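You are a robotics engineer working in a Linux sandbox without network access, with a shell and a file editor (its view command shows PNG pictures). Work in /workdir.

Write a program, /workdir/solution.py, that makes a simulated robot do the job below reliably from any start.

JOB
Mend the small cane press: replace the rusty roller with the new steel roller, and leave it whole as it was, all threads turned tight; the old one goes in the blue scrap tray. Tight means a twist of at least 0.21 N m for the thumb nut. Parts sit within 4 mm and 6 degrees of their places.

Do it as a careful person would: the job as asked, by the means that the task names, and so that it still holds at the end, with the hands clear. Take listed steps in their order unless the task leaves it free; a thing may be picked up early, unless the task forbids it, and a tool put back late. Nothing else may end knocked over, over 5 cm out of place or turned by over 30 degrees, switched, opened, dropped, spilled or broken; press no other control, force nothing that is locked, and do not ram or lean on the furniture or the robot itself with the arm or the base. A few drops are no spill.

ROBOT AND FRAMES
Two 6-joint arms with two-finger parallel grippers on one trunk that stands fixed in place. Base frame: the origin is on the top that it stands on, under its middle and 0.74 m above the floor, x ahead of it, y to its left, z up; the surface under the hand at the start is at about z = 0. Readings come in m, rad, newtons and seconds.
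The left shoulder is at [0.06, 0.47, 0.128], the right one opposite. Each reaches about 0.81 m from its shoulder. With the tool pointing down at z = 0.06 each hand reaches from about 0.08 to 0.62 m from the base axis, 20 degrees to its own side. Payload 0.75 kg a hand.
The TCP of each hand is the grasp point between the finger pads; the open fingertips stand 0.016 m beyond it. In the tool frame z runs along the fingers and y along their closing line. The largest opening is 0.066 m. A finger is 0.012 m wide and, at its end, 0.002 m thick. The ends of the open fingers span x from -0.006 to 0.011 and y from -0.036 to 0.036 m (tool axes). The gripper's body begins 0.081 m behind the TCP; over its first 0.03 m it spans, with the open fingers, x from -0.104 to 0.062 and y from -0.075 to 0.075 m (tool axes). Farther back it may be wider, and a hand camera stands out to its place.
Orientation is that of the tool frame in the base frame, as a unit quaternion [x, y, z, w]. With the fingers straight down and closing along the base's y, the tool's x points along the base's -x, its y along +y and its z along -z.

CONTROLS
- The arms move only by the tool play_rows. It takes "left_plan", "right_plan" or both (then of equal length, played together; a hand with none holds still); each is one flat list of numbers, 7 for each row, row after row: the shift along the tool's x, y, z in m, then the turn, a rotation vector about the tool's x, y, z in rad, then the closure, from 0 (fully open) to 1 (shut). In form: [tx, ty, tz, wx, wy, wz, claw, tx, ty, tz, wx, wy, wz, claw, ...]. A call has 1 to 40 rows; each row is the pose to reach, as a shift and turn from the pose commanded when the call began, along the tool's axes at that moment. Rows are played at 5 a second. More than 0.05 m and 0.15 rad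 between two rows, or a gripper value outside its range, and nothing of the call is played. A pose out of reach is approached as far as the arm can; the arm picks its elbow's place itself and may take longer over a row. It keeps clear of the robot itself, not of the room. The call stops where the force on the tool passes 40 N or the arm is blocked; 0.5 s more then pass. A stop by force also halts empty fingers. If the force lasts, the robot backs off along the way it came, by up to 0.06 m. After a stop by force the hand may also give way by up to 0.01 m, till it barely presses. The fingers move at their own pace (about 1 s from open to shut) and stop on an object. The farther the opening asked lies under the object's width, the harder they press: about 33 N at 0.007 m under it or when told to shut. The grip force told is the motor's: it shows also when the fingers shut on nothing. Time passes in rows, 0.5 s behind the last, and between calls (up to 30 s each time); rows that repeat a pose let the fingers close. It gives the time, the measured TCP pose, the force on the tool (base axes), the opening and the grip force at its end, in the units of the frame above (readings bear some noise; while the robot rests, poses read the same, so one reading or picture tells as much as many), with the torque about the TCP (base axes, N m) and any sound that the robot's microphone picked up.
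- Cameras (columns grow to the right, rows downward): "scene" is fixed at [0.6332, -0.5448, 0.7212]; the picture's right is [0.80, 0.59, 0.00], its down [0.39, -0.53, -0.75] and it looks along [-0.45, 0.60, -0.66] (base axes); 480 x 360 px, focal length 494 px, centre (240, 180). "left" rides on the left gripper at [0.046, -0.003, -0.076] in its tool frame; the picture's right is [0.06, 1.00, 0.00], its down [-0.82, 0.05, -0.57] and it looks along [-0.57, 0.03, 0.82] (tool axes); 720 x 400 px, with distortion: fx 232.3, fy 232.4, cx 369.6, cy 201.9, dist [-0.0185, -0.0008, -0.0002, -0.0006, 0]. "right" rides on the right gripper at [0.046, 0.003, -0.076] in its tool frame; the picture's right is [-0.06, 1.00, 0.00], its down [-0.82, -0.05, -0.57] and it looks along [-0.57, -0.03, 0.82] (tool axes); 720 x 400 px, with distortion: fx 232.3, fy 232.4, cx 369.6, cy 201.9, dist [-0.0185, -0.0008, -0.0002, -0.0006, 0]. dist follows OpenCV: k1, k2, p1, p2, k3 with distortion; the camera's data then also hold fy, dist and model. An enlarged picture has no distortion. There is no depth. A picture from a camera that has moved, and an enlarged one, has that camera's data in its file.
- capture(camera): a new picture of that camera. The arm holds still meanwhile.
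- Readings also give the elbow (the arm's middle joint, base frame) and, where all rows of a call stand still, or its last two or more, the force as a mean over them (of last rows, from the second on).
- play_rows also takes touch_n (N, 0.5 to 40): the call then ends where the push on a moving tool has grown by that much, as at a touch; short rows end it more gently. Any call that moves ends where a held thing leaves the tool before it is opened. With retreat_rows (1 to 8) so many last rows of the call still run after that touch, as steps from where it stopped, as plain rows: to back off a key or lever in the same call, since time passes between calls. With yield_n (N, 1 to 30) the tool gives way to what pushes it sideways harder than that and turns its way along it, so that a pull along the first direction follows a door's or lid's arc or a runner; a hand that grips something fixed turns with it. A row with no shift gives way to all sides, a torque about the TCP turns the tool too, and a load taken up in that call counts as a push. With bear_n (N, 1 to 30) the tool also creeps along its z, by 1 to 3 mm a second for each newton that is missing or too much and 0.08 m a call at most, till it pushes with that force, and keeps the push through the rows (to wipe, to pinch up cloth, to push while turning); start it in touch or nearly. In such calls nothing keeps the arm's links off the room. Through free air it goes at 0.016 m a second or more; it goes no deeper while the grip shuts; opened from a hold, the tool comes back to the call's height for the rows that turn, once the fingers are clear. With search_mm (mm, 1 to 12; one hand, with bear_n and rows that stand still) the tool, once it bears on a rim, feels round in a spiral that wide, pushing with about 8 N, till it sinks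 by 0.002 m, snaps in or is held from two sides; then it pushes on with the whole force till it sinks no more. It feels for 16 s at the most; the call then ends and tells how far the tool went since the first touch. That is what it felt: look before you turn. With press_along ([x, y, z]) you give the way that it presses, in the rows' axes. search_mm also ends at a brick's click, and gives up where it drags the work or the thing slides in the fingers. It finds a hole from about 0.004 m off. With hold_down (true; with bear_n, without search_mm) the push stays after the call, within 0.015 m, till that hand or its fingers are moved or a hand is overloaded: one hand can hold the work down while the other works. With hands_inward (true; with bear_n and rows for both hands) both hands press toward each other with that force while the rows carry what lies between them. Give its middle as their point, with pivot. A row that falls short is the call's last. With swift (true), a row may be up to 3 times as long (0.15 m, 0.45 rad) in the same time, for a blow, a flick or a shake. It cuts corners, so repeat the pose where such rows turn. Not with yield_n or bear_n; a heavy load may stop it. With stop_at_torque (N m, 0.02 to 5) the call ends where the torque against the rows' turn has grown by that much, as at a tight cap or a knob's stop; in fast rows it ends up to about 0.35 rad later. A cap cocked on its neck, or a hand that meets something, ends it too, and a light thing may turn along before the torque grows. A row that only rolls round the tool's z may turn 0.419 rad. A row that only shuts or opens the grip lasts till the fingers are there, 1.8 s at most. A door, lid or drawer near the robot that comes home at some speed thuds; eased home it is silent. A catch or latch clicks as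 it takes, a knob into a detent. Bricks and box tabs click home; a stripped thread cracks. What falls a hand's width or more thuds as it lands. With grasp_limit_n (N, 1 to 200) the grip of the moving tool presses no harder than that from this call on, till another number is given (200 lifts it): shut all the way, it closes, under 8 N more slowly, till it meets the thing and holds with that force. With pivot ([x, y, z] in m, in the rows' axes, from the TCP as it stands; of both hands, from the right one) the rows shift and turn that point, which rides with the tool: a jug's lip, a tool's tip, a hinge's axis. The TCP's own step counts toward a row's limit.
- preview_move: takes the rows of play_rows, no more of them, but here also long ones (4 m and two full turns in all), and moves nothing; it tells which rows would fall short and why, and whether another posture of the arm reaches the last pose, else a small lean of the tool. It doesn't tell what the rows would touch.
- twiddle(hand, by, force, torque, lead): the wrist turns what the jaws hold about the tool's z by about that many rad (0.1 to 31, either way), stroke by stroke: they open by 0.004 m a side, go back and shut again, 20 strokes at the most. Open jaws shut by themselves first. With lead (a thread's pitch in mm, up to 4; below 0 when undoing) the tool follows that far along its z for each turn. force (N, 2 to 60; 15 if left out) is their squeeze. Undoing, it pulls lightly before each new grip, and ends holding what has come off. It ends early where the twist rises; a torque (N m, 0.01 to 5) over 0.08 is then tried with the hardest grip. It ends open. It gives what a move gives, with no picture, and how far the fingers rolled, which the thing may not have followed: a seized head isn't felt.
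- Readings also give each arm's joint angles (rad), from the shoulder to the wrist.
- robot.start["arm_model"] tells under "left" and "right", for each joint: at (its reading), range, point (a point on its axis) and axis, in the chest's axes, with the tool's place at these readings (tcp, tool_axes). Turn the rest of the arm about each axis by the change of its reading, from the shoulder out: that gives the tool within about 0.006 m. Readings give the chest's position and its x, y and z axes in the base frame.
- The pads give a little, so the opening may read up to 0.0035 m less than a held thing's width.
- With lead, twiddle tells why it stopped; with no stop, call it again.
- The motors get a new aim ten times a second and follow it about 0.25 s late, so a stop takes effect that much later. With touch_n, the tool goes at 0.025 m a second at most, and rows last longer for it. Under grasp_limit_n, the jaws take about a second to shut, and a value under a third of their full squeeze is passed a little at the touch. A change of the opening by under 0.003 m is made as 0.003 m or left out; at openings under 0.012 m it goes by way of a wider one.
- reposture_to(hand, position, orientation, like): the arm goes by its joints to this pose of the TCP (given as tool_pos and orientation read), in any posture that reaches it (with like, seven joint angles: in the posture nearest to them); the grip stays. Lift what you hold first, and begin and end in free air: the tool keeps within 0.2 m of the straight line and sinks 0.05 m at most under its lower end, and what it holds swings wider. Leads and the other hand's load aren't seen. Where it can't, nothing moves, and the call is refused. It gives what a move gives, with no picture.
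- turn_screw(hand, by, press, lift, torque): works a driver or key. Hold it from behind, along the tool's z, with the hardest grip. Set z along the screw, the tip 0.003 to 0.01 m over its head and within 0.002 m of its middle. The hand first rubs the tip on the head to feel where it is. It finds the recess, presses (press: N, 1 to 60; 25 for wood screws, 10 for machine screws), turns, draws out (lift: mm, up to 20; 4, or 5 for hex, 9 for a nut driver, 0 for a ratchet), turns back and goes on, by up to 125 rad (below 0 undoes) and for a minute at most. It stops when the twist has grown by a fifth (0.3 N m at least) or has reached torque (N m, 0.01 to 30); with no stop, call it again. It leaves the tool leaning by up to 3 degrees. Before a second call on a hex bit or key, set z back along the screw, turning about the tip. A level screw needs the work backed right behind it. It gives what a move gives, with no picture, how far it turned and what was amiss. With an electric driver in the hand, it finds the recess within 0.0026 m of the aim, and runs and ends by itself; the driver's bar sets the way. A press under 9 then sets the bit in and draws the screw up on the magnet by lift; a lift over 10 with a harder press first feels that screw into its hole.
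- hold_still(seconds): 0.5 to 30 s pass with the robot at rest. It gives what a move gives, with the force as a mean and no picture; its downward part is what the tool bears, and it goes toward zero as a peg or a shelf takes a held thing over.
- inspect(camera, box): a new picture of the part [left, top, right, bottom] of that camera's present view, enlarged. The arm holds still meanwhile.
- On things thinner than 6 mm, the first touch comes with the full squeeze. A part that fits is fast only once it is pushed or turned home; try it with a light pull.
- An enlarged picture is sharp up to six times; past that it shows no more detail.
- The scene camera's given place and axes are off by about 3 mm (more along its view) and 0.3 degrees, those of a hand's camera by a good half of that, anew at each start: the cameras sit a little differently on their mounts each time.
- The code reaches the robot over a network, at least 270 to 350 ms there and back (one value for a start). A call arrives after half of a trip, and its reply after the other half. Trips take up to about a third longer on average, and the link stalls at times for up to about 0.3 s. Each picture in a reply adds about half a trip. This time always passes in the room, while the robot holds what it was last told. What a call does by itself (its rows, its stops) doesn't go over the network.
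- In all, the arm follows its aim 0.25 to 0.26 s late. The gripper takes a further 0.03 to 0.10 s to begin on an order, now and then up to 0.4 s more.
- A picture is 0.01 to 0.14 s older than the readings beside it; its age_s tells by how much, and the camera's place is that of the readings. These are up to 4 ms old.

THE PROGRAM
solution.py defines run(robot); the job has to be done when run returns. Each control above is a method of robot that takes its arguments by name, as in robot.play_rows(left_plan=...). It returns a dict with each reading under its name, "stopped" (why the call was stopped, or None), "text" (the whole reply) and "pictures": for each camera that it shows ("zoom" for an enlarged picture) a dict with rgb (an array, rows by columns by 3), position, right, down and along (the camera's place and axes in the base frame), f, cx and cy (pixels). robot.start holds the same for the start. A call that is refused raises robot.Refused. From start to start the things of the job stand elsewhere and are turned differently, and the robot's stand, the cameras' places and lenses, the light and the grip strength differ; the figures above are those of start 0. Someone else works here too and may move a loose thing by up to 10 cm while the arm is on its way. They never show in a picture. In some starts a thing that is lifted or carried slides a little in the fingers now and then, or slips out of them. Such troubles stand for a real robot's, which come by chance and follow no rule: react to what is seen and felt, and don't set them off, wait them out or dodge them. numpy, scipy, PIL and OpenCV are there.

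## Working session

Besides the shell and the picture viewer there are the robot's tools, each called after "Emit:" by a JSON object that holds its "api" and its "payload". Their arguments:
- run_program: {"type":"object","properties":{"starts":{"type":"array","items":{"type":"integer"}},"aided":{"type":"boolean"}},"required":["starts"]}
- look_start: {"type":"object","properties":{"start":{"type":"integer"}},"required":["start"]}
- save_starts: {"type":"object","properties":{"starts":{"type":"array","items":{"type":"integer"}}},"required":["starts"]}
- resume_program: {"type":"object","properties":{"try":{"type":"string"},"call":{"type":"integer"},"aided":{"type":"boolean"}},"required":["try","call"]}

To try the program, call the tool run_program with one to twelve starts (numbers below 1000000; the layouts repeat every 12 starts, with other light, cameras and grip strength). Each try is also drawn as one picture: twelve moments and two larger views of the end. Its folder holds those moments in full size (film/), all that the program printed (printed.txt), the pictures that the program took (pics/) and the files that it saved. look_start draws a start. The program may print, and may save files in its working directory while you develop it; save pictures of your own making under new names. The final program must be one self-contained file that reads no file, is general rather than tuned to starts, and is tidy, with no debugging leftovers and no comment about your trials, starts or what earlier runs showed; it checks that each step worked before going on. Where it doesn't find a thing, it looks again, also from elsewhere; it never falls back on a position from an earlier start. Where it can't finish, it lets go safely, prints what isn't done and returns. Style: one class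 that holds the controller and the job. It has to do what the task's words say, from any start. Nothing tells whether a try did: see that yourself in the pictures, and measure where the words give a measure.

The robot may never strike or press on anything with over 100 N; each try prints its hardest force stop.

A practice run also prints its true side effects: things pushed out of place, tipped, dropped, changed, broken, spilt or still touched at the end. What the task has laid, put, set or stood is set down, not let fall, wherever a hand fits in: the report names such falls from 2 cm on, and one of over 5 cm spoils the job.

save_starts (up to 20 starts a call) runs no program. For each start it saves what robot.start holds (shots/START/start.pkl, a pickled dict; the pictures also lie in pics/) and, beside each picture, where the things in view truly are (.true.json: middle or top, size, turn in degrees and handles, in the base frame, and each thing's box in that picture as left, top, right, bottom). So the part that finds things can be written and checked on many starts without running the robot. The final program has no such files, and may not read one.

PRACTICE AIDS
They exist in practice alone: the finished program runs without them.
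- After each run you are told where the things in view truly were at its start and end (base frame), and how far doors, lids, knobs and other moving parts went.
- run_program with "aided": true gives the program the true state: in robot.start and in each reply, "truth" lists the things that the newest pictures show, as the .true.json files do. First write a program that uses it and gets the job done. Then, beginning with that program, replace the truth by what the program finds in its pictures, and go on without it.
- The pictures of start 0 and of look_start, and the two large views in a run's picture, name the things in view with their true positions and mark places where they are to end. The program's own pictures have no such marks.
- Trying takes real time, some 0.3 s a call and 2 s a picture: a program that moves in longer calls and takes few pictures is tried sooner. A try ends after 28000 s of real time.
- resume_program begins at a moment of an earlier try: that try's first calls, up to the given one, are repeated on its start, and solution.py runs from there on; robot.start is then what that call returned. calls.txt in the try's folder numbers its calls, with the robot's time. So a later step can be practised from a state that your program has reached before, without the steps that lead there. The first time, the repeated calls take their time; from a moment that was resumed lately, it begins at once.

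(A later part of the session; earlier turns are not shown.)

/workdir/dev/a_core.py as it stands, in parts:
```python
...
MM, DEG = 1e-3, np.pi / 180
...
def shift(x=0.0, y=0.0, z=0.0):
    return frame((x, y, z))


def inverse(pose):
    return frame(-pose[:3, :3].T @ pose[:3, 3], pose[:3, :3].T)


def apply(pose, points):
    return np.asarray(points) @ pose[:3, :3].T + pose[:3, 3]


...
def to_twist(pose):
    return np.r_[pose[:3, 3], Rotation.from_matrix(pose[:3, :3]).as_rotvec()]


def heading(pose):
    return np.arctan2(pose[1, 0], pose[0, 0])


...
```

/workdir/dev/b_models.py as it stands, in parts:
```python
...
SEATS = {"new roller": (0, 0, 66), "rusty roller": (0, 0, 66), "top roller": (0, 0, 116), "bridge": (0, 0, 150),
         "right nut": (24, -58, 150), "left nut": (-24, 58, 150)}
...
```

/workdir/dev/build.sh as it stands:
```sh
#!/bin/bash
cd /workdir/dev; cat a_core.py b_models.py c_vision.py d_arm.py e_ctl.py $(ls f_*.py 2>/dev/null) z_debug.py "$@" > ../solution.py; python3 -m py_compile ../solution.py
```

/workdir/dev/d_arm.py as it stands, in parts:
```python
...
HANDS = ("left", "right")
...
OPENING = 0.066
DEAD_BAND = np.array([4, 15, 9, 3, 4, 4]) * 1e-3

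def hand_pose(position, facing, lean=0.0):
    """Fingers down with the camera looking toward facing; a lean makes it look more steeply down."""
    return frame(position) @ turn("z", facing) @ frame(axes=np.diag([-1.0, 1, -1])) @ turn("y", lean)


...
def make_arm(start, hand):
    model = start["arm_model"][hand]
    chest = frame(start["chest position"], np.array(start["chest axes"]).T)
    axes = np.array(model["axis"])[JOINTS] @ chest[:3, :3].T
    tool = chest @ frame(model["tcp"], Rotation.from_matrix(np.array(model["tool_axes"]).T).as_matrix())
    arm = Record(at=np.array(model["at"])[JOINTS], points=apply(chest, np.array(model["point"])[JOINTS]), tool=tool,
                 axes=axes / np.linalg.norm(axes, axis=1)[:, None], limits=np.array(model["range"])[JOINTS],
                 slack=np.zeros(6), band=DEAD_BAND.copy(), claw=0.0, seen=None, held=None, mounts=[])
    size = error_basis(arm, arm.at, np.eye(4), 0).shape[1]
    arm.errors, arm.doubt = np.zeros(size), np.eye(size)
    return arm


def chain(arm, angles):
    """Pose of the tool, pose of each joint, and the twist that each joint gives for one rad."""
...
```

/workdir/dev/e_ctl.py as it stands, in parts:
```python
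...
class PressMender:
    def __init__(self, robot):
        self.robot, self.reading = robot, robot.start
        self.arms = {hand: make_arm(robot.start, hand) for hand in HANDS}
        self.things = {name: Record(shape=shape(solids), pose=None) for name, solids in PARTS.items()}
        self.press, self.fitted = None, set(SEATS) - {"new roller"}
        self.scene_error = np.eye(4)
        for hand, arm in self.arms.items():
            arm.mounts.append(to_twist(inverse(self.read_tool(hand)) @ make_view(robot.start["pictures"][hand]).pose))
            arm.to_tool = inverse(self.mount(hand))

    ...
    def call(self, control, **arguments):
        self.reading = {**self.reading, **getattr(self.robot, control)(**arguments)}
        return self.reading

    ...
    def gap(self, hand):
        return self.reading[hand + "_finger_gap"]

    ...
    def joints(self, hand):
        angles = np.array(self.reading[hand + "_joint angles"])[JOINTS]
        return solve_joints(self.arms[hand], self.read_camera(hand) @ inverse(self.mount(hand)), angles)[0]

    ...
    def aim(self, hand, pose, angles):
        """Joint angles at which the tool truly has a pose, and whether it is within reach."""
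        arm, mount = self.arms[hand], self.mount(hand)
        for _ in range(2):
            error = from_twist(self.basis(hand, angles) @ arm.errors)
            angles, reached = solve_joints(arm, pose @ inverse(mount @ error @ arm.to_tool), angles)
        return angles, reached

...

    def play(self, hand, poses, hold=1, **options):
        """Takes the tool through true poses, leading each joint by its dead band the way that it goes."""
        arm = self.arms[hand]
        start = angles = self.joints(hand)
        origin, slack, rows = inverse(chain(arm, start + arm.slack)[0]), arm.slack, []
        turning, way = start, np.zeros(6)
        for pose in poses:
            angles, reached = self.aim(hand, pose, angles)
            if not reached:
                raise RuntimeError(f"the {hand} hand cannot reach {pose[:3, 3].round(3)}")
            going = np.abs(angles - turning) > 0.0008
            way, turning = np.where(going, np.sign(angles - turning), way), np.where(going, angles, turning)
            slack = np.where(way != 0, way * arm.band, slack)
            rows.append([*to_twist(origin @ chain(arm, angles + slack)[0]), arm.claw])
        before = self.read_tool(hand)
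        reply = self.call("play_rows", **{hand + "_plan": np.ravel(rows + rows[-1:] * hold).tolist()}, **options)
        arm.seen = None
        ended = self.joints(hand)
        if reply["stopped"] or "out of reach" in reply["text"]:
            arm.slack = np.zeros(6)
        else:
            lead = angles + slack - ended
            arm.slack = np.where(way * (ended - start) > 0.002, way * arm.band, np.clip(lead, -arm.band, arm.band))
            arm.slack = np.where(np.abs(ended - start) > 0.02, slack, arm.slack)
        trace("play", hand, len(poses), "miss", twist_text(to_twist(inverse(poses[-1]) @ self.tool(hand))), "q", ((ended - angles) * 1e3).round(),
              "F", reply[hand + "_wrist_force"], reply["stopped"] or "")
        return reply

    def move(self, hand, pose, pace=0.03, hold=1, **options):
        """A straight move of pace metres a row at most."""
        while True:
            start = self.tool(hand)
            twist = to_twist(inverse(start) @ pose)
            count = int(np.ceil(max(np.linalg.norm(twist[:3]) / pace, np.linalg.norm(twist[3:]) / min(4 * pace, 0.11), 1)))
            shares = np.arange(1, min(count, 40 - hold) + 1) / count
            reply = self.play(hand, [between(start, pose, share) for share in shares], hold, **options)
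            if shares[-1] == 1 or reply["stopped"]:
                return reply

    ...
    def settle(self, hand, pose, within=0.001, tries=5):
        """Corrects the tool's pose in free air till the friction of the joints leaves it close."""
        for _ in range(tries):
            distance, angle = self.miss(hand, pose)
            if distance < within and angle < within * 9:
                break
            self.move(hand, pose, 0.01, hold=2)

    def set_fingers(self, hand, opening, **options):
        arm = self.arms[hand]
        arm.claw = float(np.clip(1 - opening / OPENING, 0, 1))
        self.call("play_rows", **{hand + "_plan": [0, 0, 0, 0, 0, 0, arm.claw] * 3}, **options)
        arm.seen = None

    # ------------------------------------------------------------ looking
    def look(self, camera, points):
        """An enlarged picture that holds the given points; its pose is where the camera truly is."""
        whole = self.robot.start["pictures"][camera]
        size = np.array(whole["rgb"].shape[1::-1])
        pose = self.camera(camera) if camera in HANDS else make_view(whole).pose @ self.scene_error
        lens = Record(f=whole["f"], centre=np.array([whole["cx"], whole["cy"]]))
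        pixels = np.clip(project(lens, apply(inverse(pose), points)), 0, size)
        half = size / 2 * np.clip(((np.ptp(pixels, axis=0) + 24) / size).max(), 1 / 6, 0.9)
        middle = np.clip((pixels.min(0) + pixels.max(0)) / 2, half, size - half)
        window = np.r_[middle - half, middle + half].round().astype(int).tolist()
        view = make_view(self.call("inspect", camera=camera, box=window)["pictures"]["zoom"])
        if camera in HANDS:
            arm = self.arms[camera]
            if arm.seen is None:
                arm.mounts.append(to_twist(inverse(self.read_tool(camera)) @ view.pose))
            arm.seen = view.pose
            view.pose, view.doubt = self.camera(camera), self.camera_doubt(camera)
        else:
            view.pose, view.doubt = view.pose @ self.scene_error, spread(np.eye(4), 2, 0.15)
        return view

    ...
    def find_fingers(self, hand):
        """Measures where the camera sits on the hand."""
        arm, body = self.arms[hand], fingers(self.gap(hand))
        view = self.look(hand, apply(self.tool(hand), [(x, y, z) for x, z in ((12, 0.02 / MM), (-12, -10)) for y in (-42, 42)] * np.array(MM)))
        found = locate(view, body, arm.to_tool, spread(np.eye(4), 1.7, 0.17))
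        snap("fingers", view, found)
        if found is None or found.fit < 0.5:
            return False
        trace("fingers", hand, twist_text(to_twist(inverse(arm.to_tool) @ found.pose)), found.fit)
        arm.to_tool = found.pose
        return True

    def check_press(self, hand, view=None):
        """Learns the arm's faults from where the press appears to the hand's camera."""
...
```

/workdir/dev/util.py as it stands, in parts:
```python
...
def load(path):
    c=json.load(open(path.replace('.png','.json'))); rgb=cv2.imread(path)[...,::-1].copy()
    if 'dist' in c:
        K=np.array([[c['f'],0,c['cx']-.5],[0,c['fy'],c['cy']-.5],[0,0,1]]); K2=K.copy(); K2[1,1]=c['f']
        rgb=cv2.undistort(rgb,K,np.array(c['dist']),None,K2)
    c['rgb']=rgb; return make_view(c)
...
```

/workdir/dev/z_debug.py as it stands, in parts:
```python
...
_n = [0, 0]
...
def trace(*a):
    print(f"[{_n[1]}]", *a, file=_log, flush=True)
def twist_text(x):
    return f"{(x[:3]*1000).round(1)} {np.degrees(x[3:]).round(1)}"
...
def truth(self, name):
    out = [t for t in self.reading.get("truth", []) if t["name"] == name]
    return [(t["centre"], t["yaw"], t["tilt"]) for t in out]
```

```bash
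cd /workdir/dev
python3 - <<'E'
import re
s=open('e_ctl.py').read()
s=s.replace("self.robot, self.reading = robot, robot.start\n","self.robot, self.start, self.reading = robot, robot.start, robot.start\n")
s=s.replace('whole = self.robot.start["pictures"][camera]','whole = self.start["pictures"][camera]')
s=s.replace("[(x, y, z) for x, z in ((12, 0.02 / MM), (-12, -10)) for y in (-42, 42)] * np.array(MM)","np.array([(x, y, z) for x, z in ((12, 20), (-12, -10)) for y in (-42, 42)]) * MM")
open('e_ctl.py','w').write(s)
E
cat >> z_debug.py <<'E'
def checkpoint(m, name=""):
    d = {k: v for k, v in m.__dict__.items() if k != "robot"}
    d["reading"] = {k: v for k, v in d["reading"].items() if k != "pictures"}
    pickle.dump((d, _n[1]), open(f"ck{_n[1]:03d}.pkl", "wb")); trace("checkpoint", name)
def restore(robot, run, n):
    m = PressMender.__new__(PressMender)
    d, _n[1] = pickle.load(open(f"/workdir/runs/{run}/ck{n:03d}.pkl", "rb"))
    m.__dict__.update(d); m.robot = robot
    return m
E
cat > x_exp.py <<'E'
def run(robot):
    m = PressMender(robot)
    T = {t['name']: t for t in robot.start['truth']}
    m.press = shift(*T['press bridge']['centre'][:2]); P = m.press
    at = lambda x, y, z: apply(P, np.array([x, y, z]) * MM)
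    home = {h: hand_pose((0.28, 0.3 * s, 0.27), -s * 45 * DEG) for h, s in (("left", 1), ("right", -1))}
    for h in HANDS: m.move(h, home[h]); m.find_fingers(h)
    rng = np.random.default_rng(0); log = []
    for h, s in (("right", -1), ("left", 1)):
        arm = m.arms[h]
        m.move(h, hand_pose(at(0, 80 * s, 240), -s * 90 * DEG)); m.check_press(h)
        q0 = m.joints(h); c = np.zeros(6); d = np.ones(6)
        for i in range(45):
            flip = rng.random(6) < 0.3
            d = np.where(flip | (c * d > 0.04), -d, d)
            step = d * rng.uniform(0.002, 0.012, 6) * (1, 2, 1.5, 1, 1, 1)
            n = 1 if i < 30 else 3
            rows = [[*to_twist(inverse(chain(arm, q0 + c)[0]) @ chain(arm, q0 + c + step * (k + 1) / n)[0]), 0] for k in range(n)]
            c = c + step
            r = m.call("play_rows", **{h + "_plan": np.ravel(rows + rows[-1:] * (i % 2)).tolist()}); arm.seen = None
            qa = m.joints(h)
            m.look(h, [at(0, 0, 150), at(10, 10, 150)])
            r2 = m.reading
            log.append((h, c.copy(), qa - q0, m.joints(h) - q0, q0, np.r_[r[h + "_wrist_force"], r[h + "_wrist_torque"]], np.r_[r2[h + "_wrist_force"], r2[h + "_wrist_torque"]]))
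        m.move(h, home[h])
    pickle.dump((log, m.arms), open("sysid.pkl", "wb"))
E
./build.sh x_exp.py
```

```text
(no output)
```

Emit:
{"api": "run_program", "payload": {"starts": [9,2], "aided": true}}

```text
start 9: the program ran to its end; ended at 185 s after 190 calls; force stops 0; side effects: none; picture: runs/008_start9/film.png
truly, at the start (base frame, m): new steel roller middle [0.222, -0.238, 0.036], turned 83.0 degrees; dark top roller middle [0.22, -0.047, 0.116], turned 90.0 degrees; press bridge middle [0.22, -0.05, 0.15], turned 90.0 degrees; thumb nut middle [0.244, -0.108, 0.162], turned 90.0 degrees; thumb nut middle [0.196, 0.008, 0.162], turned 90.0 degrees; rusty roller middle [0.22, -0.047, 0.066], turned 90.0 degrees; roller rest middle [0.144, -0.234, 0.021], turned 83.0 degrees; blue scrap tray middle [0.122, 0.238, 0.018], turned 89.0 degrees
truly, at the end (base frame, m): new steel roller middle [0.222, -0.238, 0.036], turned 83.0 degrees; dark top roller middle [0.22, -0.047, 0.116], turned 90.0 degrees; press bridge middle [0.22, -0.05, 0.15], turned 90.0 degrees; thumb nut middle [0.244, -0.108, 0.162], turned 90.0 degrees; thumb nut middle [0.196, 0.008, 0.162], turned 90.0 degrees; rusty roller middle [0.22, -0.047, 0.066], turned 90.0 degrees; blue scrap tray inside top [0.122, 0.238, 0.004], turned 89.0 degrees; roller rest middle [0.144, -0.234, 0.021], turned 83.0 degrees; blue scrap tray middle [0.122, 0.238, 0.018], turned 89.0 degrees

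start 2: the program ran to its end; ended at 184 s after 190 calls; force stops 0; side effects: none; picture: runs/008_start2/film.png
truly, at the start (base frame, m): new steel roller middle [0.112, -0.22, 0.036], turned 96.0 degrees; dark top roller middle [0.17, 0.003, 0.116], turned 90.0 degrees; press bridge middle [0.17, 0.0, 0.15], turned 90.0 degrees; thumb nut middle [0.194, -0.058, 0.162], turned 90.0 degrees; thumb nut middle [0.146, 0.058, 0.162], turned 90.0 degrees; rusty roller middle [0.17, 0.003, 0.066], turned 90.0 degrees; blue scrap tray inside top [0.22, 0.292, 0.004], turned 83.0 degrees; blue scrap tray middle [0.22, 0.292, 0.018], turned 83.0 degrees; roller rest middle [0.035, -0.234, 0.021], turned 96.0 degrees
truly, at the end (base frame, m): new steel roller middle [0.112, -0.22, 0.036], turned 96.0 degrees; dark top roller middle [0.17, 0.003, 0.116], turned 90.0 degrees; press bridge middle [0.17, 0.0, 0.15], turned 90.0 degrees; thumb nut middle [0.194, -0.058, 0.162], turned 90.0 degrees; thumb nut middle [0.146, 0.058, 0.162], turned 90.0 degrees; rusty roller middle [0.17, 0.003, 0.066], turned 90.0 degrees; blue scrap tray inside top [0.22, 0.292, 0.004], turned 83.0 degrees; blue scrap tray middle [0.22, 0.292, 0.018], turned 83.0 degrees; roller rest middle [0.035, -0.234, 0.021], turned 96.0 degrees
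```

```bash
cd /workdir; ls -l --time-style=full-iso runs/008_start*/{solution.py,sysid.pkl} | awk '{print $7,$9}'; python3 - <<'E'
import pickle,numpy as np
np.set_printoptions(precision=1,suppress=True,linewidth=220)
log,arms=pickle.load(open('runs/008_start9/sysid.pkl','rb'))
for h in ('right','left'):
    L=[l for l in log if l[0]==h]
    print(h)
    pc=pq=np.zeros(6)
    for i,l in enumerate(L):
        print(i,' | '.join('%5.1f %5.1f %5.1f'%((l[1][j]-pc[j])*1e3,(l[3][j]-pq[j])*1e3,(l[1][j]-l[3][j])*1e3) for j in range(6)))
        pc,pq=l[1],l[3]
E
```

```text
08:49:07.382588821 runs/008_start2/solution.py
08:53:13.504838171 runs/008_start2/sysid.pkl
08:49:07.071852518 runs/008_start9/solution.py
08:53:26.910909724 runs/008_start9/sysid.pkl
right
0   8.1   8.5  -0.4 | -18.6  -0.3 -18.2 | -11.2 -15.2   4.0 | -11.4  -7.6  -3.7 |  10.2  15.8  -5.7 |   2.0  -4.7   6.8
1   5.0   6.3  -1.7 |  12.5   0.2  -6.0 |  -3.4  -2.0   2.5 |   3.2   0.1  -0.6 |   8.7   1.0   2.0 |   8.5   5.3   9.9
2   8.9   7.9  -0.8 |  11.8   1.7   4.0 |  -5.0  -0.3  -2.1 |   9.2   6.7   2.0 |   7.3   6.6   2.7 |   5.1   8.5   6.6
3   7.9   8.3  -1.2 |  10.8  13.5   1.3 |  -8.9 -10.3  -0.7 |  10.9   6.5   6.4 |   4.3   7.6  -0.7 |   8.2   8.4   6.4
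4  -5.4  -2.6  -3.9 |   7.0   8.4  -0.1 |  -9.8  -9.6  -0.9 | -10.0  -0.3  -3.3 |   4.3   4.4  -0.7 |  -2.5  -2.0   5.9
5  -4.0   0.2  -8.1 | -22.8   0.3 -23.2 |   8.5  -1.2   8.7 |  -3.1  -9.1   2.7 |  -8.3  -3.1  -6.0 | -11.3  -5.3  -0.0
6 -11.5 -10.6  -9.0 | -13.2  -0.6 -35.8 |  14.4   6.2  16.9 |  -7.0  -0.3  -4.0 |  -7.3  -4.2  -9.1 |  -9.9 -10.1   0.2
7 -11.3 -11.3  -9.0 | -23.4 -24.5 -34.6 |   3.2   5.3  14.8 | -10.6 -15.3   0.7 |  11.8   6.7  -4.0 | -11.6 -13.2   1.8
8  10.0   4.5  -3.4 | -22.5 -24.9 -32.2 |   7.0   4.4  17.3 |  -7.4  -8.9   2.1 |   6.4   6.8  -4.4 |  11.3   1.5  11.5
9  -9.6  -4.4  -8.6 |  14.3  -0.7 -17.3 |  16.9  22.2  12.0 |   2.7  -0.5   5.3 |  10.4   5.4   0.6 |  -2.7   3.6   5.3
10 -10.9 -13.3  -6.3 |   8.5  -0.4  -8.3 |   4.9   1.0  15.9 |   4.9   6.2   4.0 |  -7.9   0.7  -7.9 |   7.5  -0.6  13.4
11 -11.6 -11.4  -6.4 |  11.4   5.0  -1.9 | -11.3  -0.1   4.7 |   7.9  10.4   1.6 | -10.5  -6.9 -11.5 |   3.5   4.5  12.3
12  -2.1  -0.1  -8.5 |  11.3  10.2  -0.7 |   4.2  -2.4  11.2 |   8.5   7.1   3.0 |  -4.7  -5.5 -10.8 |   9.0  16.8   4.6
13  -6.9  -8.9  -6.5 | -23.5  -0.5 -23.8 |  14.6   6.4  19.5 |  -5.1   0.2  -2.3 |  -4.7  -7.0  -8.4 |  10.6   3.3  11.9
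14 -10.8  -6.6 -10.7 | -20.2  -9.3 -34.7 |  13.0  14.6  17.8 | -11.6 -17.0   3.2 | -11.3 -11.9  -7.8 |  -9.5   0.6   1.8
15   6.0   1.9  -6.6 |  22.2  -0.9 -11.6 | -11.4   0.9   5.5 |  -7.8  -6.9   2.3 |  -3.9  -6.5  -5.2 |   7.3   0.9   8.2
16  11.8   8.5  -3.3 | -15.8  -0.3 -27.1 |  -7.8  -1.2  -1.1 |  -3.9  -0.2  -1.4 |   8.7   2.6   0.9 |   4.0   7.2   4.9
17   3.8   2.8  -2.3 |  11.8   0.1 -15.5 |  -3.9  -6.0   0.9 |   9.3   6.0   1.9 |   2.9   5.1  -1.3 |   6.0   1.7   9.1
18   2.7   3.2  -2.8 |   5.4  -1.0  -9.0 | -16.0 -19.3   4.2 |   8.3   5.9   4.4 |   7.0  12.6  -6.9 |  -3.6   2.5   3.0
19   2.9   4.8  -4.6 |  15.6   2.2   4.4 |  -6.0  -2.8   1.0 |  10.1  11.1   3.4 |   6.9   2.2  -2.3 | -11.9  -9.2   0.3
20  -8.6  -2.0 -11.1 |  22.3  28.2  -1.6 |  -4.0  -8.4   5.4 |  10.3   7.8   5.9 |   5.8   9.6  -6.0 |  -5.3  -1.1  -3.9
21  -9.1 -10.0 -10.3 |  19.8  18.9  -0.7 | -15.0 -12.5   2.9 |   5.2   5.8   5.4 |  10.0   4.5  -0.6 |   4.3  -3.7   4.1
22  -9.4 -11.6  -8.1 |  21.0  26.7  -6.5 |  -5.1 -11.0   8.9 |  -9.0   0.1  -3.8 | -10.2   1.3 -12.0 | -11.8  -9.8   2.1
23  11.1   4.9  -1.9 | -13.5  -0.2 -19.7 | -16.0  -9.1   2.0 |  -9.0  -8.4  -4.3 |  -4.9  -5.9 -11.1 |  -9.7  -6.8  -0.8
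24   6.2   6.0  -1.6 |  15.7  -0.2  -3.8 |   4.8  -1.1   7.9 |  11.3   5.6   1.4 |  -8.8  -7.1 -12.9 | -10.2 -13.8   2.7
25   7.3   5.5   0.2 | -20.3   0.0 -24.0 | -18.0  -7.5  -2.6 |   5.5   5.6   1.4 |  -3.7  -8.1  -8.5 |  -5.9  -5.5   2.3
26   3.9   8.0  -3.9 | -21.3 -14.8 -30.5 |  11.5   1.1   7.8 |  -6.8  -7.5   2.0 | -11.0  -6.4 -13.1 |   2.9   0.5   4.7
27  11.4   7.9  -0.5 |  -8.0  -5.3 -33.2 | -10.7  -8.9   6.0 |  -2.2  -0.2  -0.1 |  -3.6  -2.9 -13.8 |  10.8   6.8   8.8
28   9.2   6.2   2.5 | -16.9 -14.5 -35.6 |  12.2   4.2  14.0 |  -2.7  -0.5  -2.3 |   4.5  -1.6  -7.8 |   7.7   6.1  10.4
29   3.4   7.1  -1.2 | -10.3  -6.3 -39.6 |  13.7   4.9  22.9 |  11.0   4.8   3.8 |   5.4   5.6  -7.9 |   4.4   7.2   7.6
30   7.8  10.3  -3.7 |  -7.8 -10.8 -36.5 |  17.6  21.4  19.2 |  -3.1  -0.7   1.4 |  -6.5  -5.8  -8.6 |  -5.9   3.4  -1.8
31  -7.2  -4.5  -6.4 | -12.5 -16.1 -33.0 |   3.6  10.8  12.0 |  -3.9  -0.2  -2.3 |  11.5   0.8   2.0 |  -3.6  -9.5   4.1
32 -10.4  -9.7  -7.1 |  19.2  -1.4 -12.4 |  13.4  14.6  10.7 | -11.1 -14.3   0.9 |  10.2  13.4  -1.1 |  -3.8  -3.0   3.3
33  -2.9  -4.4  -5.6 |  -4.1   0.6 -17.1 |   7.8   4.4  14.2 | -11.9  -8.3  -2.8 |  -4.6   0.8  -6.6 | -10.3  -5.0  -2.0
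34  11.8   7.9  -1.7 | -20.7  -0.8 -37.0 |  14.7   7.5  21.4 | -10.9 -12.7  -1.0 |  -8.3  -5.0  -9.9 |  -5.6  -9.1   1.6
35   8.7   7.6  -0.5 |  19.2  -0.2 -17.7 |   4.6   5.9  20.2 |   8.2   5.6   1.7 |  -6.1  -5.5 -10.5 |  -8.1  -9.2   2.6
36   4.3   8.8  -5.0 |  17.9  -0.7   0.9 |  13.4  17.4  16.2 |   4.0  -0.0   5.7 | -11.7 -10.9 -11.4 |   8.7   5.2   6.2
37   9.1  11.1  -7.0 |  20.9  21.5   0.3 | -13.2   0.1   3.0 |   5.7   6.1   5.3 |   7.8  -0.4  -3.3 |  -7.6  -1.1  -0.3
38   4.0   3.1  -6.1 |  16.7  15.2   1.7 |  14.8   3.0  14.9 |   8.1  14.0  -0.6 |   3.9   5.0  -4.4 |   3.2   2.6   0.2
39   2.7   0.6  -4.1 |  19.5  20.7   0.5 | -15.3  -0.6   0.2 |  -6.0  -7.4   0.8 |   4.9   3.9  -3.3 |  -4.8  -4.3  -0.3
40   7.6   7.7  -4.1 |  11.7  13.2  -1.0 | -12.4 -14.7   2.4 |  -7.9  -8.7   1.6 |   5.4   4.3  -2.2 |  -5.0  -6.5   1.2
41  -6.3  -0.5 -10.0 | -20.9   0.1 -21.9 |  -4.2  -2.7   1.0 | -10.8  -9.5   0.3 |  11.4   8.4   0.8 |  -4.6  -1.7  -1.8
42   8.0   3.4  -5.3 | -14.3  -1.0 -35.2 |  15.5   1.1  15.4 |  -8.5  -8.5   0.3 |   4.5   5.9  -0.6 |  11.3   2.3   7.3
43  -3.4  -2.2  -6.6 |  -4.3  -4.3 -35.2 |   9.5   9.5  15.4 |   9.6   4.6   5.3 |  -8.1  -0.5  -8.3 |   5.2   1.0  11.5
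44  -3.5  -0.8  -9.3 |  -8.0  -7.8 -35.4 |   9.5   8.0  16.9 |   7.1   6.3   6.1 |  -3.9  -5.1  -7.1 |  -9.8  -0.1   1.9
left
0   4.8   3.7   1.1 |  18.6  12.9   5.7 |  11.5   5.7   5.8 |  11.0   9.9   1.1 |   6.5   1.3   5.1 |  -6.1  -4.8  -1.3
1   8.7   9.1   0.8 | -15.4  -0.7  -8.9 |  12.4   9.2   9.0 | -11.0  -9.5  -0.3 |   3.7   5.7   3.1 |   3.5   0.5   1.7
2  -5.7  -1.3  -3.7 |  13.5   1.2   3.3 |   6.2   4.5  10.7 |   5.6   3.3   2.0 |   4.2   3.0   4.4 |  -4.8  -0.3  -2.8
3  -2.8  -4.2  -2.3 |  15.6  17.4   1.6 |  14.0   7.3  17.5 |  10.0   7.5   4.5 |   7.9  13.8  -1.5 |  -3.3 -13.0   6.9
4   9.6   4.2   3.1 |  13.7  14.3   1.0 | -13.6  -0.1   4.0 |   5.2   5.7   4.0 |  10.9   8.0   1.4 |  -4.7  -1.2   3.5
5  -3.2   0.2  -0.3 | -17.4   2.8 -19.2 |  -3.1  -2.9   3.8 |   3.8   3.1   4.7 |   6.2   3.6   4.0 |  -5.8  -4.2   1.8
6   3.4   0.1   3.0 | -19.0  -1.6 -36.6 | -13.0  -7.4  -1.9 |   6.3   5.4   5.5 |   3.4   5.0   2.3 |   8.6   0.4  10.1
7   4.7   4.0   3.7 |  22.8   0.3 -14.1 |  -3.4  -3.6  -1.6 |   3.8   5.1   4.3 |  -4.4  -3.5   1.3 |   9.3   5.1  14.3
8  10.1  10.5   3.3 |  13.0  -1.1  -0.0 |  16.2   1.3  13.2 |   8.0   6.9   5.4 |   9.9   7.4   3.8 |  -3.9   2.4   8.1
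9  10.5   8.9   4.9 | -21.8   0.9 -22.7 |   4.1   4.8  12.6 |  -2.1   0.6   2.8 |  -4.9   1.4  -2.5 |   6.0   2.2  11.9
10  -5.8   0.8  -1.6 |   8.9  -0.5 -13.3 |   7.4   8.2  11.8 |  -6.2  -2.4  -1.0 |  11.6   0.1   9.0 |   6.6  13.4   5.0
11  -7.8  -5.2  -4.2 | -19.9   0.3 -33.6 |  -8.0  -0.8   4.7 |   4.5   0.6   2.8 |  -9.3  -3.7   3.4 |  -6.8  -4.9   3.1
12   3.5   0.0  -0.7 |   8.5   0.0 -25.1 |  -9.8 -14.2   9.0 |  10.5   8.1   5.3 |  -8.5   0.2  -5.3 |  -4.7  -1.9   0.3
13   9.2   6.2   2.3 |  12.0  -0.3 -12.8 | -10.5  -1.3  -0.1 |  -4.0   0.9   0.4 | -11.3 -16.3  -0.3 |   4.0   0.4   3.9
14  11.6  10.2   3.7 |  18.3  10.3  -4.8 | -16.7 -23.2   6.4 | -11.4 -10.6  -0.4 | -10.0  -2.3  -8.0 |   3.2  -0.3   7.5
15 -10.5  -4.3  -2.5 |  -6.7   0.8 -12.2 |  10.8   6.5  10.7 |  -6.0  -9.0   2.6 |   9.9  -0.3   2.2 |   6.6   7.1   7.1
16  -3.8  -1.7  -4.6 | -19.6  -0.6 -31.2 |   7.1   1.6  16.2 |  -7.7  -6.9   1.9 |   8.5  12.4  -1.7 |   4.0   2.6   8.5
17   4.5  -0.8   0.6 | -19.5  -8.9 -41.8 |  14.4  10.6  20.0 |  10.5   9.2   3.2 |   3.4   1.0   0.6 |  -9.5  -5.0   4.0
18 -11.9  -8.3  -3.0 | -22.4 -14.6 -49.5 |   7.3  -0.7  28.1 |  10.1   9.8   3.6 |   2.9   9.2  -5.7 |  11.1   5.2   9.9
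19  -7.9  -8.5  -2.5 |   8.1  -1.5 -39.8 | -12.2   1.4  14.5 |  -2.1  -0.0   1.5 |  -3.1  -0.5  -8.2 |   3.6   3.6   9.9
20 -11.4 -10.8  -3.1 | -11.0 -11.6 -39.3 |  -9.5  -5.1  10.1 |   5.0   3.8   2.7 |  11.8   5.2  -1.7 |   5.6   8.6   6.9
21   6.4   3.2   0.1 | -23.9 -23.9 -39.3 | -15.9  -5.4  -0.4 |  -8.2  -2.7  -2.8 |  -3.9  -4.0  -1.7 |   8.9  11.3   4.5
22   3.8   2.4   1.6 |  13.4  -0.2 -25.7 | -17.9 -26.2   7.9 |  -2.2  -3.2  -1.7 |  -5.7  -2.0  -5.4 |   5.3   0.7   9.1
23   4.5   4.2   1.9 |  20.5  -0.1  -5.1 | -12.7  -6.8   2.0 |  -4.1  -4.0  -1.9 |  -3.3  -9.7   0.9 |   3.3   2.7   9.7
24   3.8   4.6   1.2 |  19.5  15.0  -0.7 |  -3.2  -2.9   1.7 |  -7.6 -10.3   0.8 |   3.9   2.2   2.7 |  -9.7  -1.0   1.0
25  11.1  12.8  -0.6 |  19.1  15.8   2.6 |  10.4   1.0  11.2 | -10.4 -12.0   2.3 |  -2.0  -0.6   1.3 |  -8.7  -9.9   2.3
26   8.3   7.4   0.3 |   9.0  17.4  -5.9 |   6.1   0.8  16.5 |   8.3   2.8   7.8 |  -7.0  -0.2  -5.4 |  -3.9  -2.4   0.8
27 -10.3  -4.6  -5.4 |  19.3  16.8  -3.4 |   6.6   3.1  20.1 |   2.2   3.2   6.8 |  -8.6  -6.9  -7.1 |  -6.1  -3.7  -1.6
28  -8.8  -8.5  -5.7 | -20.8   1.6 -25.9 |  11.7   9.0  22.7 |   7.2   9.0   5.0 |  -7.2  -7.4  -6.9 | -10.9 -14.5   2.1
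29  -7.3  -9.3  -3.7 | -21.1  -4.0 -43.0 |   5.7  15.5  12.9 |  -6.8   0.1  -1.9 |  -7.8 -13.8  -1.0 |   9.7   3.0   8.7
30  -7.5  -6.5  -4.7 |  -7.5  -6.4 -44.0 |   8.8   1.7  20.0 |  -4.9  -3.2  -3.5 | -11.7  -6.3  -6.4 |   8.4   7.3   9.9
31  -8.0  -7.9  -4.8 |   4.6  -2.8 -36.7 |   8.1   4.8  23.3 |  -2.0  -6.7   1.1 |  -6.8  -8.0  -5.2 |   8.1  11.5   6.5
32   4.8  -0.1   0.1 | -18.1 -16.0 -38.8 |  11.2  22.6  11.9 |  -6.4  -4.0  -1.3 |  -8.6 -13.4  -0.3 |   2.1   1.3   7.4
33  -2.8  -0.0  -2.7 |   6.1  -0.8 -31.9 |  15.8   6.0  21.8 |  -5.6  -6.1  -0.8 |  -7.7  -5.1  -3.0 |   7.0   7.8   6.6
34  -6.9  -5.5  -4.1 | -17.4  -6.4 -43.0 |  -8.6   2.1  11.1 |   2.5  -1.0   2.6 | -11.6  -9.2  -5.4 |   7.2   4.1   9.8
35  -3.7  -1.9  -5.9 | -20.5 -21.7 -41.7 | -13.2  -6.4   4.3 |  11.4   8.8   5.2 |   8.3   3.8  -0.8 |  -4.3   3.6   1.9
36  -8.8 -11.2  -3.5 | -11.3  -7.5 -45.6 | -16.7 -24.5  12.1 |  10.3  15.5   0.0 |  10.6  13.4  -3.7 |  -3.1  -6.0   4.8
37   8.4   1.7   3.2 |  10.9  -1.6 -33.1 |  11.4  -0.2  23.7 |  -2.2  -1.4  -0.8 |   7.6   3.3   0.6 | -10.6 -12.5   6.7
38  -7.0  -2.7  -1.1 |  12.7  -0.4 -20.0 | -12.0   1.0  10.6 | -10.5  -2.4  -8.9 |  -4.9  -0.5  -3.8 |  -4.7  -4.2   6.2
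39   2.7   0.5   1.2 | -22.3   0.2 -42.5 |   5.2  -2.7  18.5 |   2.9  -8.1   2.1 | -11.7  -4.8 -10.6 |   8.7   4.9  10.0
40   3.4   0.5   4.1 |   6.3  -1.2 -35.0 | -10.8  -0.3   8.0 |   7.7   8.7   1.1 |  -7.2  -8.9  -9.0 |   8.1  11.0   7.2
41  10.0  11.6   2.4 |  12.8  -0.6 -21.6 |  -3.6  -2.3   6.7 |  -3.9  -2.7  -0.1 |  -2.9  -6.5  -5.4 |   5.3   3.9   8.6
42   7.1   6.9   2.6 |  13.9   0.2  -7.8 |  -6.7  -2.0   2.0 | -10.3 -12.4   2.0 |   6.3  -1.6   2.6 | -10.5  -2.6   0.7
43 -10.7  -5.6  -2.5 |  11.0   8.5  -5.3 |  17.0  -0.3  19.3 | -11.3  -5.8  -3.5 | -10.0  -3.9  -3.5 |   6.0  -1.1   7.8
44 -10.7 -10.0  -3.2 |  14.4   8.8   0.3 | -14.2   0.4   4.8 |  -4.7  -5.5  -2.7 |   4.2   0.0   0.6 | -10.5  -6.3   3.6
```

```bash
cd /workdir; cat > dev/t10.py <<'E'
import pickle,numpy as np,sys
exec(open('dev/a_core.py').read()); exec(open('dev/d_arm.py').read())
np.set_printoptions(precision=2,suppress=True,linewidth=220)
for run in ('008_start9','008_start2'):
  log,arms=pickle.load(open(f'runs/{run}/sysid.pkl','rb'))
  for h in ('right','left'):
    L=[l for l in log if l[0]==h]; arm=arms[h]
    T=[];D=[];S=[]
    pc=np.zeros(6);pq=np.zeros(6);M=[]
    for l in L:
        tool,_,tw=chain(arm,l[4]+l[3]); w=l[6]
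        T.append(tw.T@np.r_[w[:3],w[3:]+np.cross(tool[:3,3],w[:3])]); D.append((l[1]-l[3])*1e3); M.append((l[3]-pq)*1e3); pq=l[3]
    T=np.array(T);D=np.array(D);M=np.array(M)
    print(run,h)
    for j in range(6):
        A=np.c_[T[:,j],np.ones(len(T))]; c=np.linalg.lstsq(A,D[:,j],rcond=None)[0]
        up=M[:,j]>2.5; dn=M[:,j]<-2.5
        print(j,'mrad/Nm',c,'res %.2f'%(A@c-D[:,j]).std(),'lead up %.1f+-%.1f dn %.1f+-%.1f'%(D[up,j].mean(),D[up,j].std(),D[dn,j].mean(),D[dn,j].std()),'tau up %.2f dn %.2f'%(T[up,j].mean(),T[dn,j].mean()), 'range',D[:,j].min().round(1),D[:,j].max().round(1))
E
python3 dev/t10.py
```

```text
008_start9 right
0 mrad/Nm [-6.42 -4.91] res 2.80 lead up -2.5+-2.2 dn -7.5+-1.9 tau up -0.18 dn 0.25 range -11.1 2.5
1 mrad/Nm [  1.1  -17.25] res 14.47 lead up -0.8+-2.1 dn -34.6+-2.3 tau up 0.52 dn 0.11 range -39.6 4.4
2 mrad/Nm [-2.24  8.76] res 3.88 lead up 16.5+-3.2 dn 2.5+-2.9 tau up -2.95 dn 2.56 range -2.6 22.9
3 mrad/Nm [-6.03  1.35] res 2.84 lead up 3.5+-2.0 dn 0.3+-2.2 tau up -0.05 dn 0.06 range -4.3 6.4
4 mrad/Nm [ 0.18 -5.62] res 4.55 lead up -2.4+-2.9 dn -9.7+-2.4 tau up -0.01 dn -0.50 range -13.8 2.7
5 mrad/Nm [-83.58   4.69] res 3.30 lead up 6.7+-3.9 dn 1.8+-2.1 tau up -0.01 dn 0.03 range -3.9 13.4
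008_start9 left
0 mrad/Nm [-6.65 -0.59] res 2.27 lead up 2.1+-1.5 dn -3.5+-1.2 tau up -0.27 dn 0.23 range -5.9 4.9
1 mrad/Nm [ -4.12 -20.79] res 15.62 lead up -2.6+-6.3 dn -42.1+-3.4 tau up -0.62 dn 0.54 range -49.5 5.7
2 mrad/Nm [-1.89 10.75] res 5.57 lead up 15.1+-5.5 dn 5.6+-5.7 tau up -2.83 dn 2.22 range -1.9 28.1
3 mrad/Nm [-12.99   1.44] res 2.65 lead up 4.0+-2.0 dn -0.3+-2.0 tau up -0.06 dn 0.04 range -8.9 7.8
4 mrad/Nm [-0.12 -1.59] res 4.31 lead up 0.3+-3.0 dn -3.5+-3.8 tau up -0.57 dn -0.68 range -10.6 9.0
5 mrad/Nm [-56.26   5.5 ] res 3.13 lead up 8.0+-2.7 dn 3.0+-2.6 tau up -0.02 dn 0.02 range -2.8 14.3
008_start2 right
0 mrad/Nm [-5.3   1.29] res 2.32 lead up 3.1+-1.8 dn -0.6+-1.7 tau up -0.27 dn 0.27 range -4.5 8.6
1 mrad/Nm [  2.94 -14.6 ] res 14.54 lead up 2.8+-2.8 dn -31.8+-2.3 tau up 0.45 dn -0.07 range -35.8 9.0
2 mrad/Nm [-1.53  4.73] res 4.04 lead up 8.2+-3.3 dn 1.7+-4.2 tau up -3.03 dn 2.59 range -11.0 15.4
3 mrad/Nm [-7.58 -0.43] res 2.80 lead up 2.2+-2.1 dn -1.8+-2.5 tau up -0.07 dn 0.04 range -7.4 7.0
4 mrad/Nm [ 0.14 -3.25] res 3.89 lead up -2.4+-2.9 dn -5.2+-3.1 tau up 0.13 dn -0.91 range -11.6 4.9
5 mrad/Nm [-24.79   3.61] res 3.17 lead up 5.9+-2.3 dn 2.1+-2.7 tau up -0.01 dn 0.01 range -3.8 10.3
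008_start2 left
0 mrad/Nm [-5.81 -1.97] res 2.24 lead up -0.2+-2.1 dn -3.4+-1.3 tau up -0.16 dn 0.18 range -6.9 3.8
1 mrad/Nm [ -4.73 -19.82] res 12.48 lead up -4.6+-2.6 dn -37.0+-2.3 tau up -0.25 dn 0.55 range -41.3 0.1
2 mrad/Nm [-1.54 18.15] res 4.23 lead up 22.5+-2.7 dn 14.7+-4.3 tau up -2.44 dn 2.06 range 4.9 27.7
3 mrad/Nm [-5.    0.22] res 2.56 lead up 1.3+-1.9 dn -1.4+-1.8 tau up -0.05 dn 0.04 range -4.6 7.1
4 mrad/Nm [ -0.4  -11.86] res 3.49 lead up -8.9+-3.2 dn -13.6+-2.3 tau up -0.54 dn -0.54 range -18.4 -2.3
5 mrad/Nm [-33.59   4.92] res 2.86 lead up 6.7+-2.3 dn 3.4+-2.8 tau up -0.03 dn 0.02 range -0.9 11.8
```

```bash
cd /workdir/dev
python3 - <<'E'
s=open('d_arm.py').read()
s=s.replace("DEAD_BAND = np.array([4, 15, 9, 3, 4, 4]) * 1e-3","DEAD_BAND = np.array([2.3, 17, 4.5, 1.7, 2.3, 2.2]) * 1e-3")
s=s.replace("slack=np.zeros(6), band=DEAD_BAND.copy(), claw","slack=np.zeros(6), claw")
open('d_arm.py','w').write(s)
s=open('e_ctl.py').read()
a=s.index("    def play("); b=s.index("    def move(")
s=s[:a]+'''    def send(self, hand, commands, touching=False, **options):
        """Plays joint angles as rows, and keeps account of how far the command then leads each joint."""
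        arm, start = self.arms[hand], self.joints(hand)
        origin = inverse(chain(arm, start + arm.slack)[0])
        rows = [[*to_twist(origin @ chain(arm, angles)[0]), arm.claw] for angles in commands]
        reply = self.call("play_rows", **{hand + "_plan": np.ravel(rows).tolist()}, **options)
        arm.seen = None
        ended = self.joints(hand)
        arm.slack = commands[-1] - ended
        if reply["stopped"] or "out of reach" in reply["text"]:
            arm.slack = np.zeros(6)
        elif not touching:
            trust = np.interp(np.abs(ended - start), (0.002, 0.004, 0.05), (0, 0.4, 1))
            usual = np.clip(commands[-1] - commands[-min(len(commands), 6)] + (ended - start) * 0.01, -1e-9, 1e-9) * 1e9 * DEAD_BAND
            arm.slack += trust * (usual - arm.slack)
        return reply

    def play(self, hand, poses, hold=1, **options):
        """Takes the tool through true poses, leading each joint by its dead band the way that it goes."""
        arm, commands = self.arms[hand], []
        angles = turning = self.joints(hand)
        slack = np.clip(arm.slack, -DEAD_BAND - 0.004, DEAD_BAND + 0.004)
        for pose in poses:
            angles, reached = self.aim(hand, pose, angles)
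            if not reached:
                raise RuntimeError(f"the {hand} hand cannot reach {pose[:3, 3].round(3)}")
            going = np.abs(angles - turning) > 0.0012
            slack = np.where(going, np.sign(angles - turning) * DEAD_BAND, slack)
            turning = np.where(going, angles, turning)
            commands.append(angles + slack)
        reply = self.send(hand, commands + commands[-1:] * hold, **options)
        trace("play", hand, len(poses), "miss", twist_text(to_twist(inverse(poses[-1]) @ self.tool(hand))), "q", ((self.joints(hand) - angles) * 1e3).round(),
              "F", reply[hand + "_wrist_force"], reply["stopped"] or "")
        return reply

    def wrist(self, hand):
        """How far the last joint has rolled about the tool's z."""
        arm = self.arms[hand]
        return self.joints(hand)[-1] * np.sign(arm.axes[-1] @ arm.tool[:3, 2])

    def roll_to(self, hand, angle, opening, **options):
        """Sets the fingers, then rolls the wrist alone."""
        arm, start, by = self.arms[hand], self.joints(hand), angle - self.wrist(hand)
        arm.claw = float(np.clip(1 - opening / OPENING, 0, 1))
        rows = [[0, 0, 0, 0, 0, rolled, arm.claw] for rolled in np.linspace(0, by, int(abs(by) / 0.41) + 2)]
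        reply = self.call("play_rows", **{hand + "_plan": np.ravel(rows).tolist()}, **options)
        arm.seen = None
        arm.slack = np.zeros(6) if reply["stopped"] else np.r_[(arm.slack + start - self.joints(hand))[:5], 0]
        trace("roll", hand, "%.2f -> %.2f" % (angle - by, self.wrist(hand)), "gap %.1f" % (self.gap(hand) / MM), reply[hand + "_finger_force"], "at", (self.tool(hand)[:3, 3] - self.press[:3, 3]) / MM,
              reply[hand + "_wrist_force"], reply[hand + "_wrist_torque"], reply["stopped"] or "", reply.get("sound", ""))
        return reply

'''+s[b:]
s=s.replace('''        self.call("play_rows", **{hand + "_plan": [0, 0, 0, 0, 0, 0, arm.claw] * 3}, **options)
        arm.seen = None
''','''        self.send(hand, [self.joints(hand) + arm.slack] * 2, touching=True, **options)
''')
open('e_ctl.py','w').write(s)
E
cat > x_exp.py <<'E'
def run(robot):
    m = PressMender(robot)
    T = {t['name']: t for t in robot.start['truth']}
    m.press = shift(*T['press bridge']['centre'][:2]); P = m.press
    at = lambda x, y, z: apply(P, np.array([x, y, z]) * MM)
    home = {h: hand_pose((0.28, 0.3 * s, 0.27), -s * 45 * DEG) for h, s in (("left", 1), ("right", -1))}
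    for h in HANDS: m.move(h, home[h]); m.find_fingers(h)
    for h, s in (("right", -1), ("left", 1)):
        for p, f in (((0, 90 * s, 250), 90), ((60, 80 * s, 225), 130), ((-20, 80 * s, 225), 50), ((0, 130 * s, 200), 90)):
            m.move(h, hand_pose(at(*p), -s * f * DEG)); m.check_press(h)
        name = h + " nut"; seat = np.array(SEATS[name], float)
        m.move(h, hand_pose(at(*seat + (0, 0, 60)), -s * 90 * DEG)); m.check_press(h)
        m.roll_to(h, 2.85, 0.046); m.check_press(h)
        facing = heading(m.tool(h)) + np.pi
        G = hand_pose(at(*seat + (0, 0, 25)), facing)
        m.settle(h, shift(z=0.02) @ G, 0.002); m.move(h, G, 0.008); m.settle(h, G, 0.0015)
        checkpoint(m)
        for i in range(14):
            m.roll_to(h, -2.85, 0)
            before = m.tool(h)
            m.move(h, shift(z=0.008) @ before, touching=True)
            rise = (m.tool(h) - before)[2, 3]
            m.look("scene", [at(*seat + d) for d in (-30, 40)]); trace("rise", rise * 1000, truth(m, "thumb nut"))
            if rise > 0.004: break
            m.move(h, before, touching=True)
            m.roll_to(h, 2.85, 0.046)
            G = shift(z=0.00113) @ G; m.settle(h, G, 0.0025)
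        m.move(h, shift(z=0.03) @ m.tool(h), 0.01); m.look(h, [at(*seat + d) for d in (-50, 60)])
        m.look("scene", [at(*seat + d) for d in (-30, 60)]); trace(truth(m, "thumb nut"), m.gap(h), m.tool(h)[:3, 3] * 1000)
        m.fitted.discard(name)
        m.roll_to(h, 0, 0)
        Q = hand_pose(at(120, 100 * s, 220), -s * 90 * DEG); m.move(h, Q)
        m.move(h, shift(z=-0.17) @ Q); m.move(h, shift(z=-0.197) @ Q, 0.005)
        m.set_fingers(h, 0.05); m.move(h, shift(z=-0.12) @ Q); m.look(h, [at(120 + d, 100 * s + d, 0) for d in (-40, 40)]); trace(truth(m, "thumb nut"))
        m.move(h, Q); m.move(h, home[h])
        checkpoint(m)
E
./build.sh x_exp.py
```

```text
(no output)
```

Emit:
{"api": "run_program", "payload": {"starts": [9,2], "aided": true}}

```text
start 9: the program ran to its end; ended at 266 s after 130 calls; force stops 0; side effects: none; picture: runs/009_start9/film.png
truly, at the start (base frame, m): new steel roller middle [0.222, -0.238, 0.036], turned 83.0 degrees; dark top roller middle [0.22, -0.047, 0.116], turned 90.0 degrees; press bridge middle [0.22, -0.05, 0.15], turned 90.0 degrees; thumb nut middle [0.244, -0.108, 0.162], turned 90.0 degrees; thumb nut middle [0.196, 0.008, 0.162], turned 90.0 degrees; rusty roller middle [0.22, -0.047, 0.066], turned 90.0 degrees; roller rest middle [0.144, -0.234, 0.021], turned 83.0 degrees; blue scrap tray middle [0.122, 0.238, 0.018], turned 89.0 degrees
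truly, at the end (base frame, m): new steel roller middle [0.222, -0.238, 0.036], turned 83.0 degrees; dark top roller middle [0.22, -0.047, 0.116], turned 90.0 degrees; press bridge middle [0.22, -0.05, 0.15], turned 90.0 degrees; thumb nut middle [0.338, -0.15, 0.012], turned 99.0 degrees; thumb nut middle [0.34, 0.05, 0.012], turned 27.0 degrees; rusty roller middle [0.22, -0.047, 0.066], turned 90.0 degrees; blue scrap tray inside top [0.122, 0.238, 0.004], turned 89.0 degrees; roller rest middle [0.144, -0.234, 0.021], turned 83.0 degrees; blue scrap tray middle [0.122, 0.238, 0.018], turned 89.0 degrees

start 2: the program ran to its end; ended at 257 s after 130 calls; force stops 0; side effects: none; picture: runs/009_start2/film.png
truly, at the start (base frame, m): new steel roller middle [0.112, -0.22, 0.036], turned 96.0 degrees; dark top roller middle [0.17, 0.003, 0.116], turned 90.0 degrees; press bridge middle [0.17, 0.0, 0.15], turned 90.0 degrees; thumb nut middle [0.194, -0.058, 0.162], turned 90.0 degrees; thumb nut middle [0.146, 0.058, 0.162], turned 90.0 degrees; rusty roller middle [0.17, 0.003, 0.066], turned 90.0 degrees; blue scrap tray inside top [0.22, 0.292, 0.004], turned 83.0 degrees; blue scrap tray middle [0.22, 0.292, 0.018], turned 83.0 degrees; roller rest middle [0.035, -0.234, 0.021], turned 96.0 degrees
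truly, at the end (base frame, m): new steel roller middle [0.112, -0.22, 0.036], turned 96.0 degrees; dark top roller middle [0.17, 0.003, 0.116], turned 90.0 degrees; press bridge middle [0.17, 0.0, 0.15], turned 90.0 degrees; thumb nut middle [0.29, -0.098, 0.012], turned 65.0 degrees; thumb nut middle [0.291, 0.099, 0.012], turned 40.0 degrees; rusty roller middle [0.17, 0.003, 0.066], turned 90.0 degrees; blue scrap tray inside top [0.22, 0.292, 0.004], turned 83.0 degrees; blue scrap tray middle [0.22, 0.292, 0.018], turned 83.0 degrees; roller rest middle [0.035, -0.234, 0.021], turned 96.0 degrees
```

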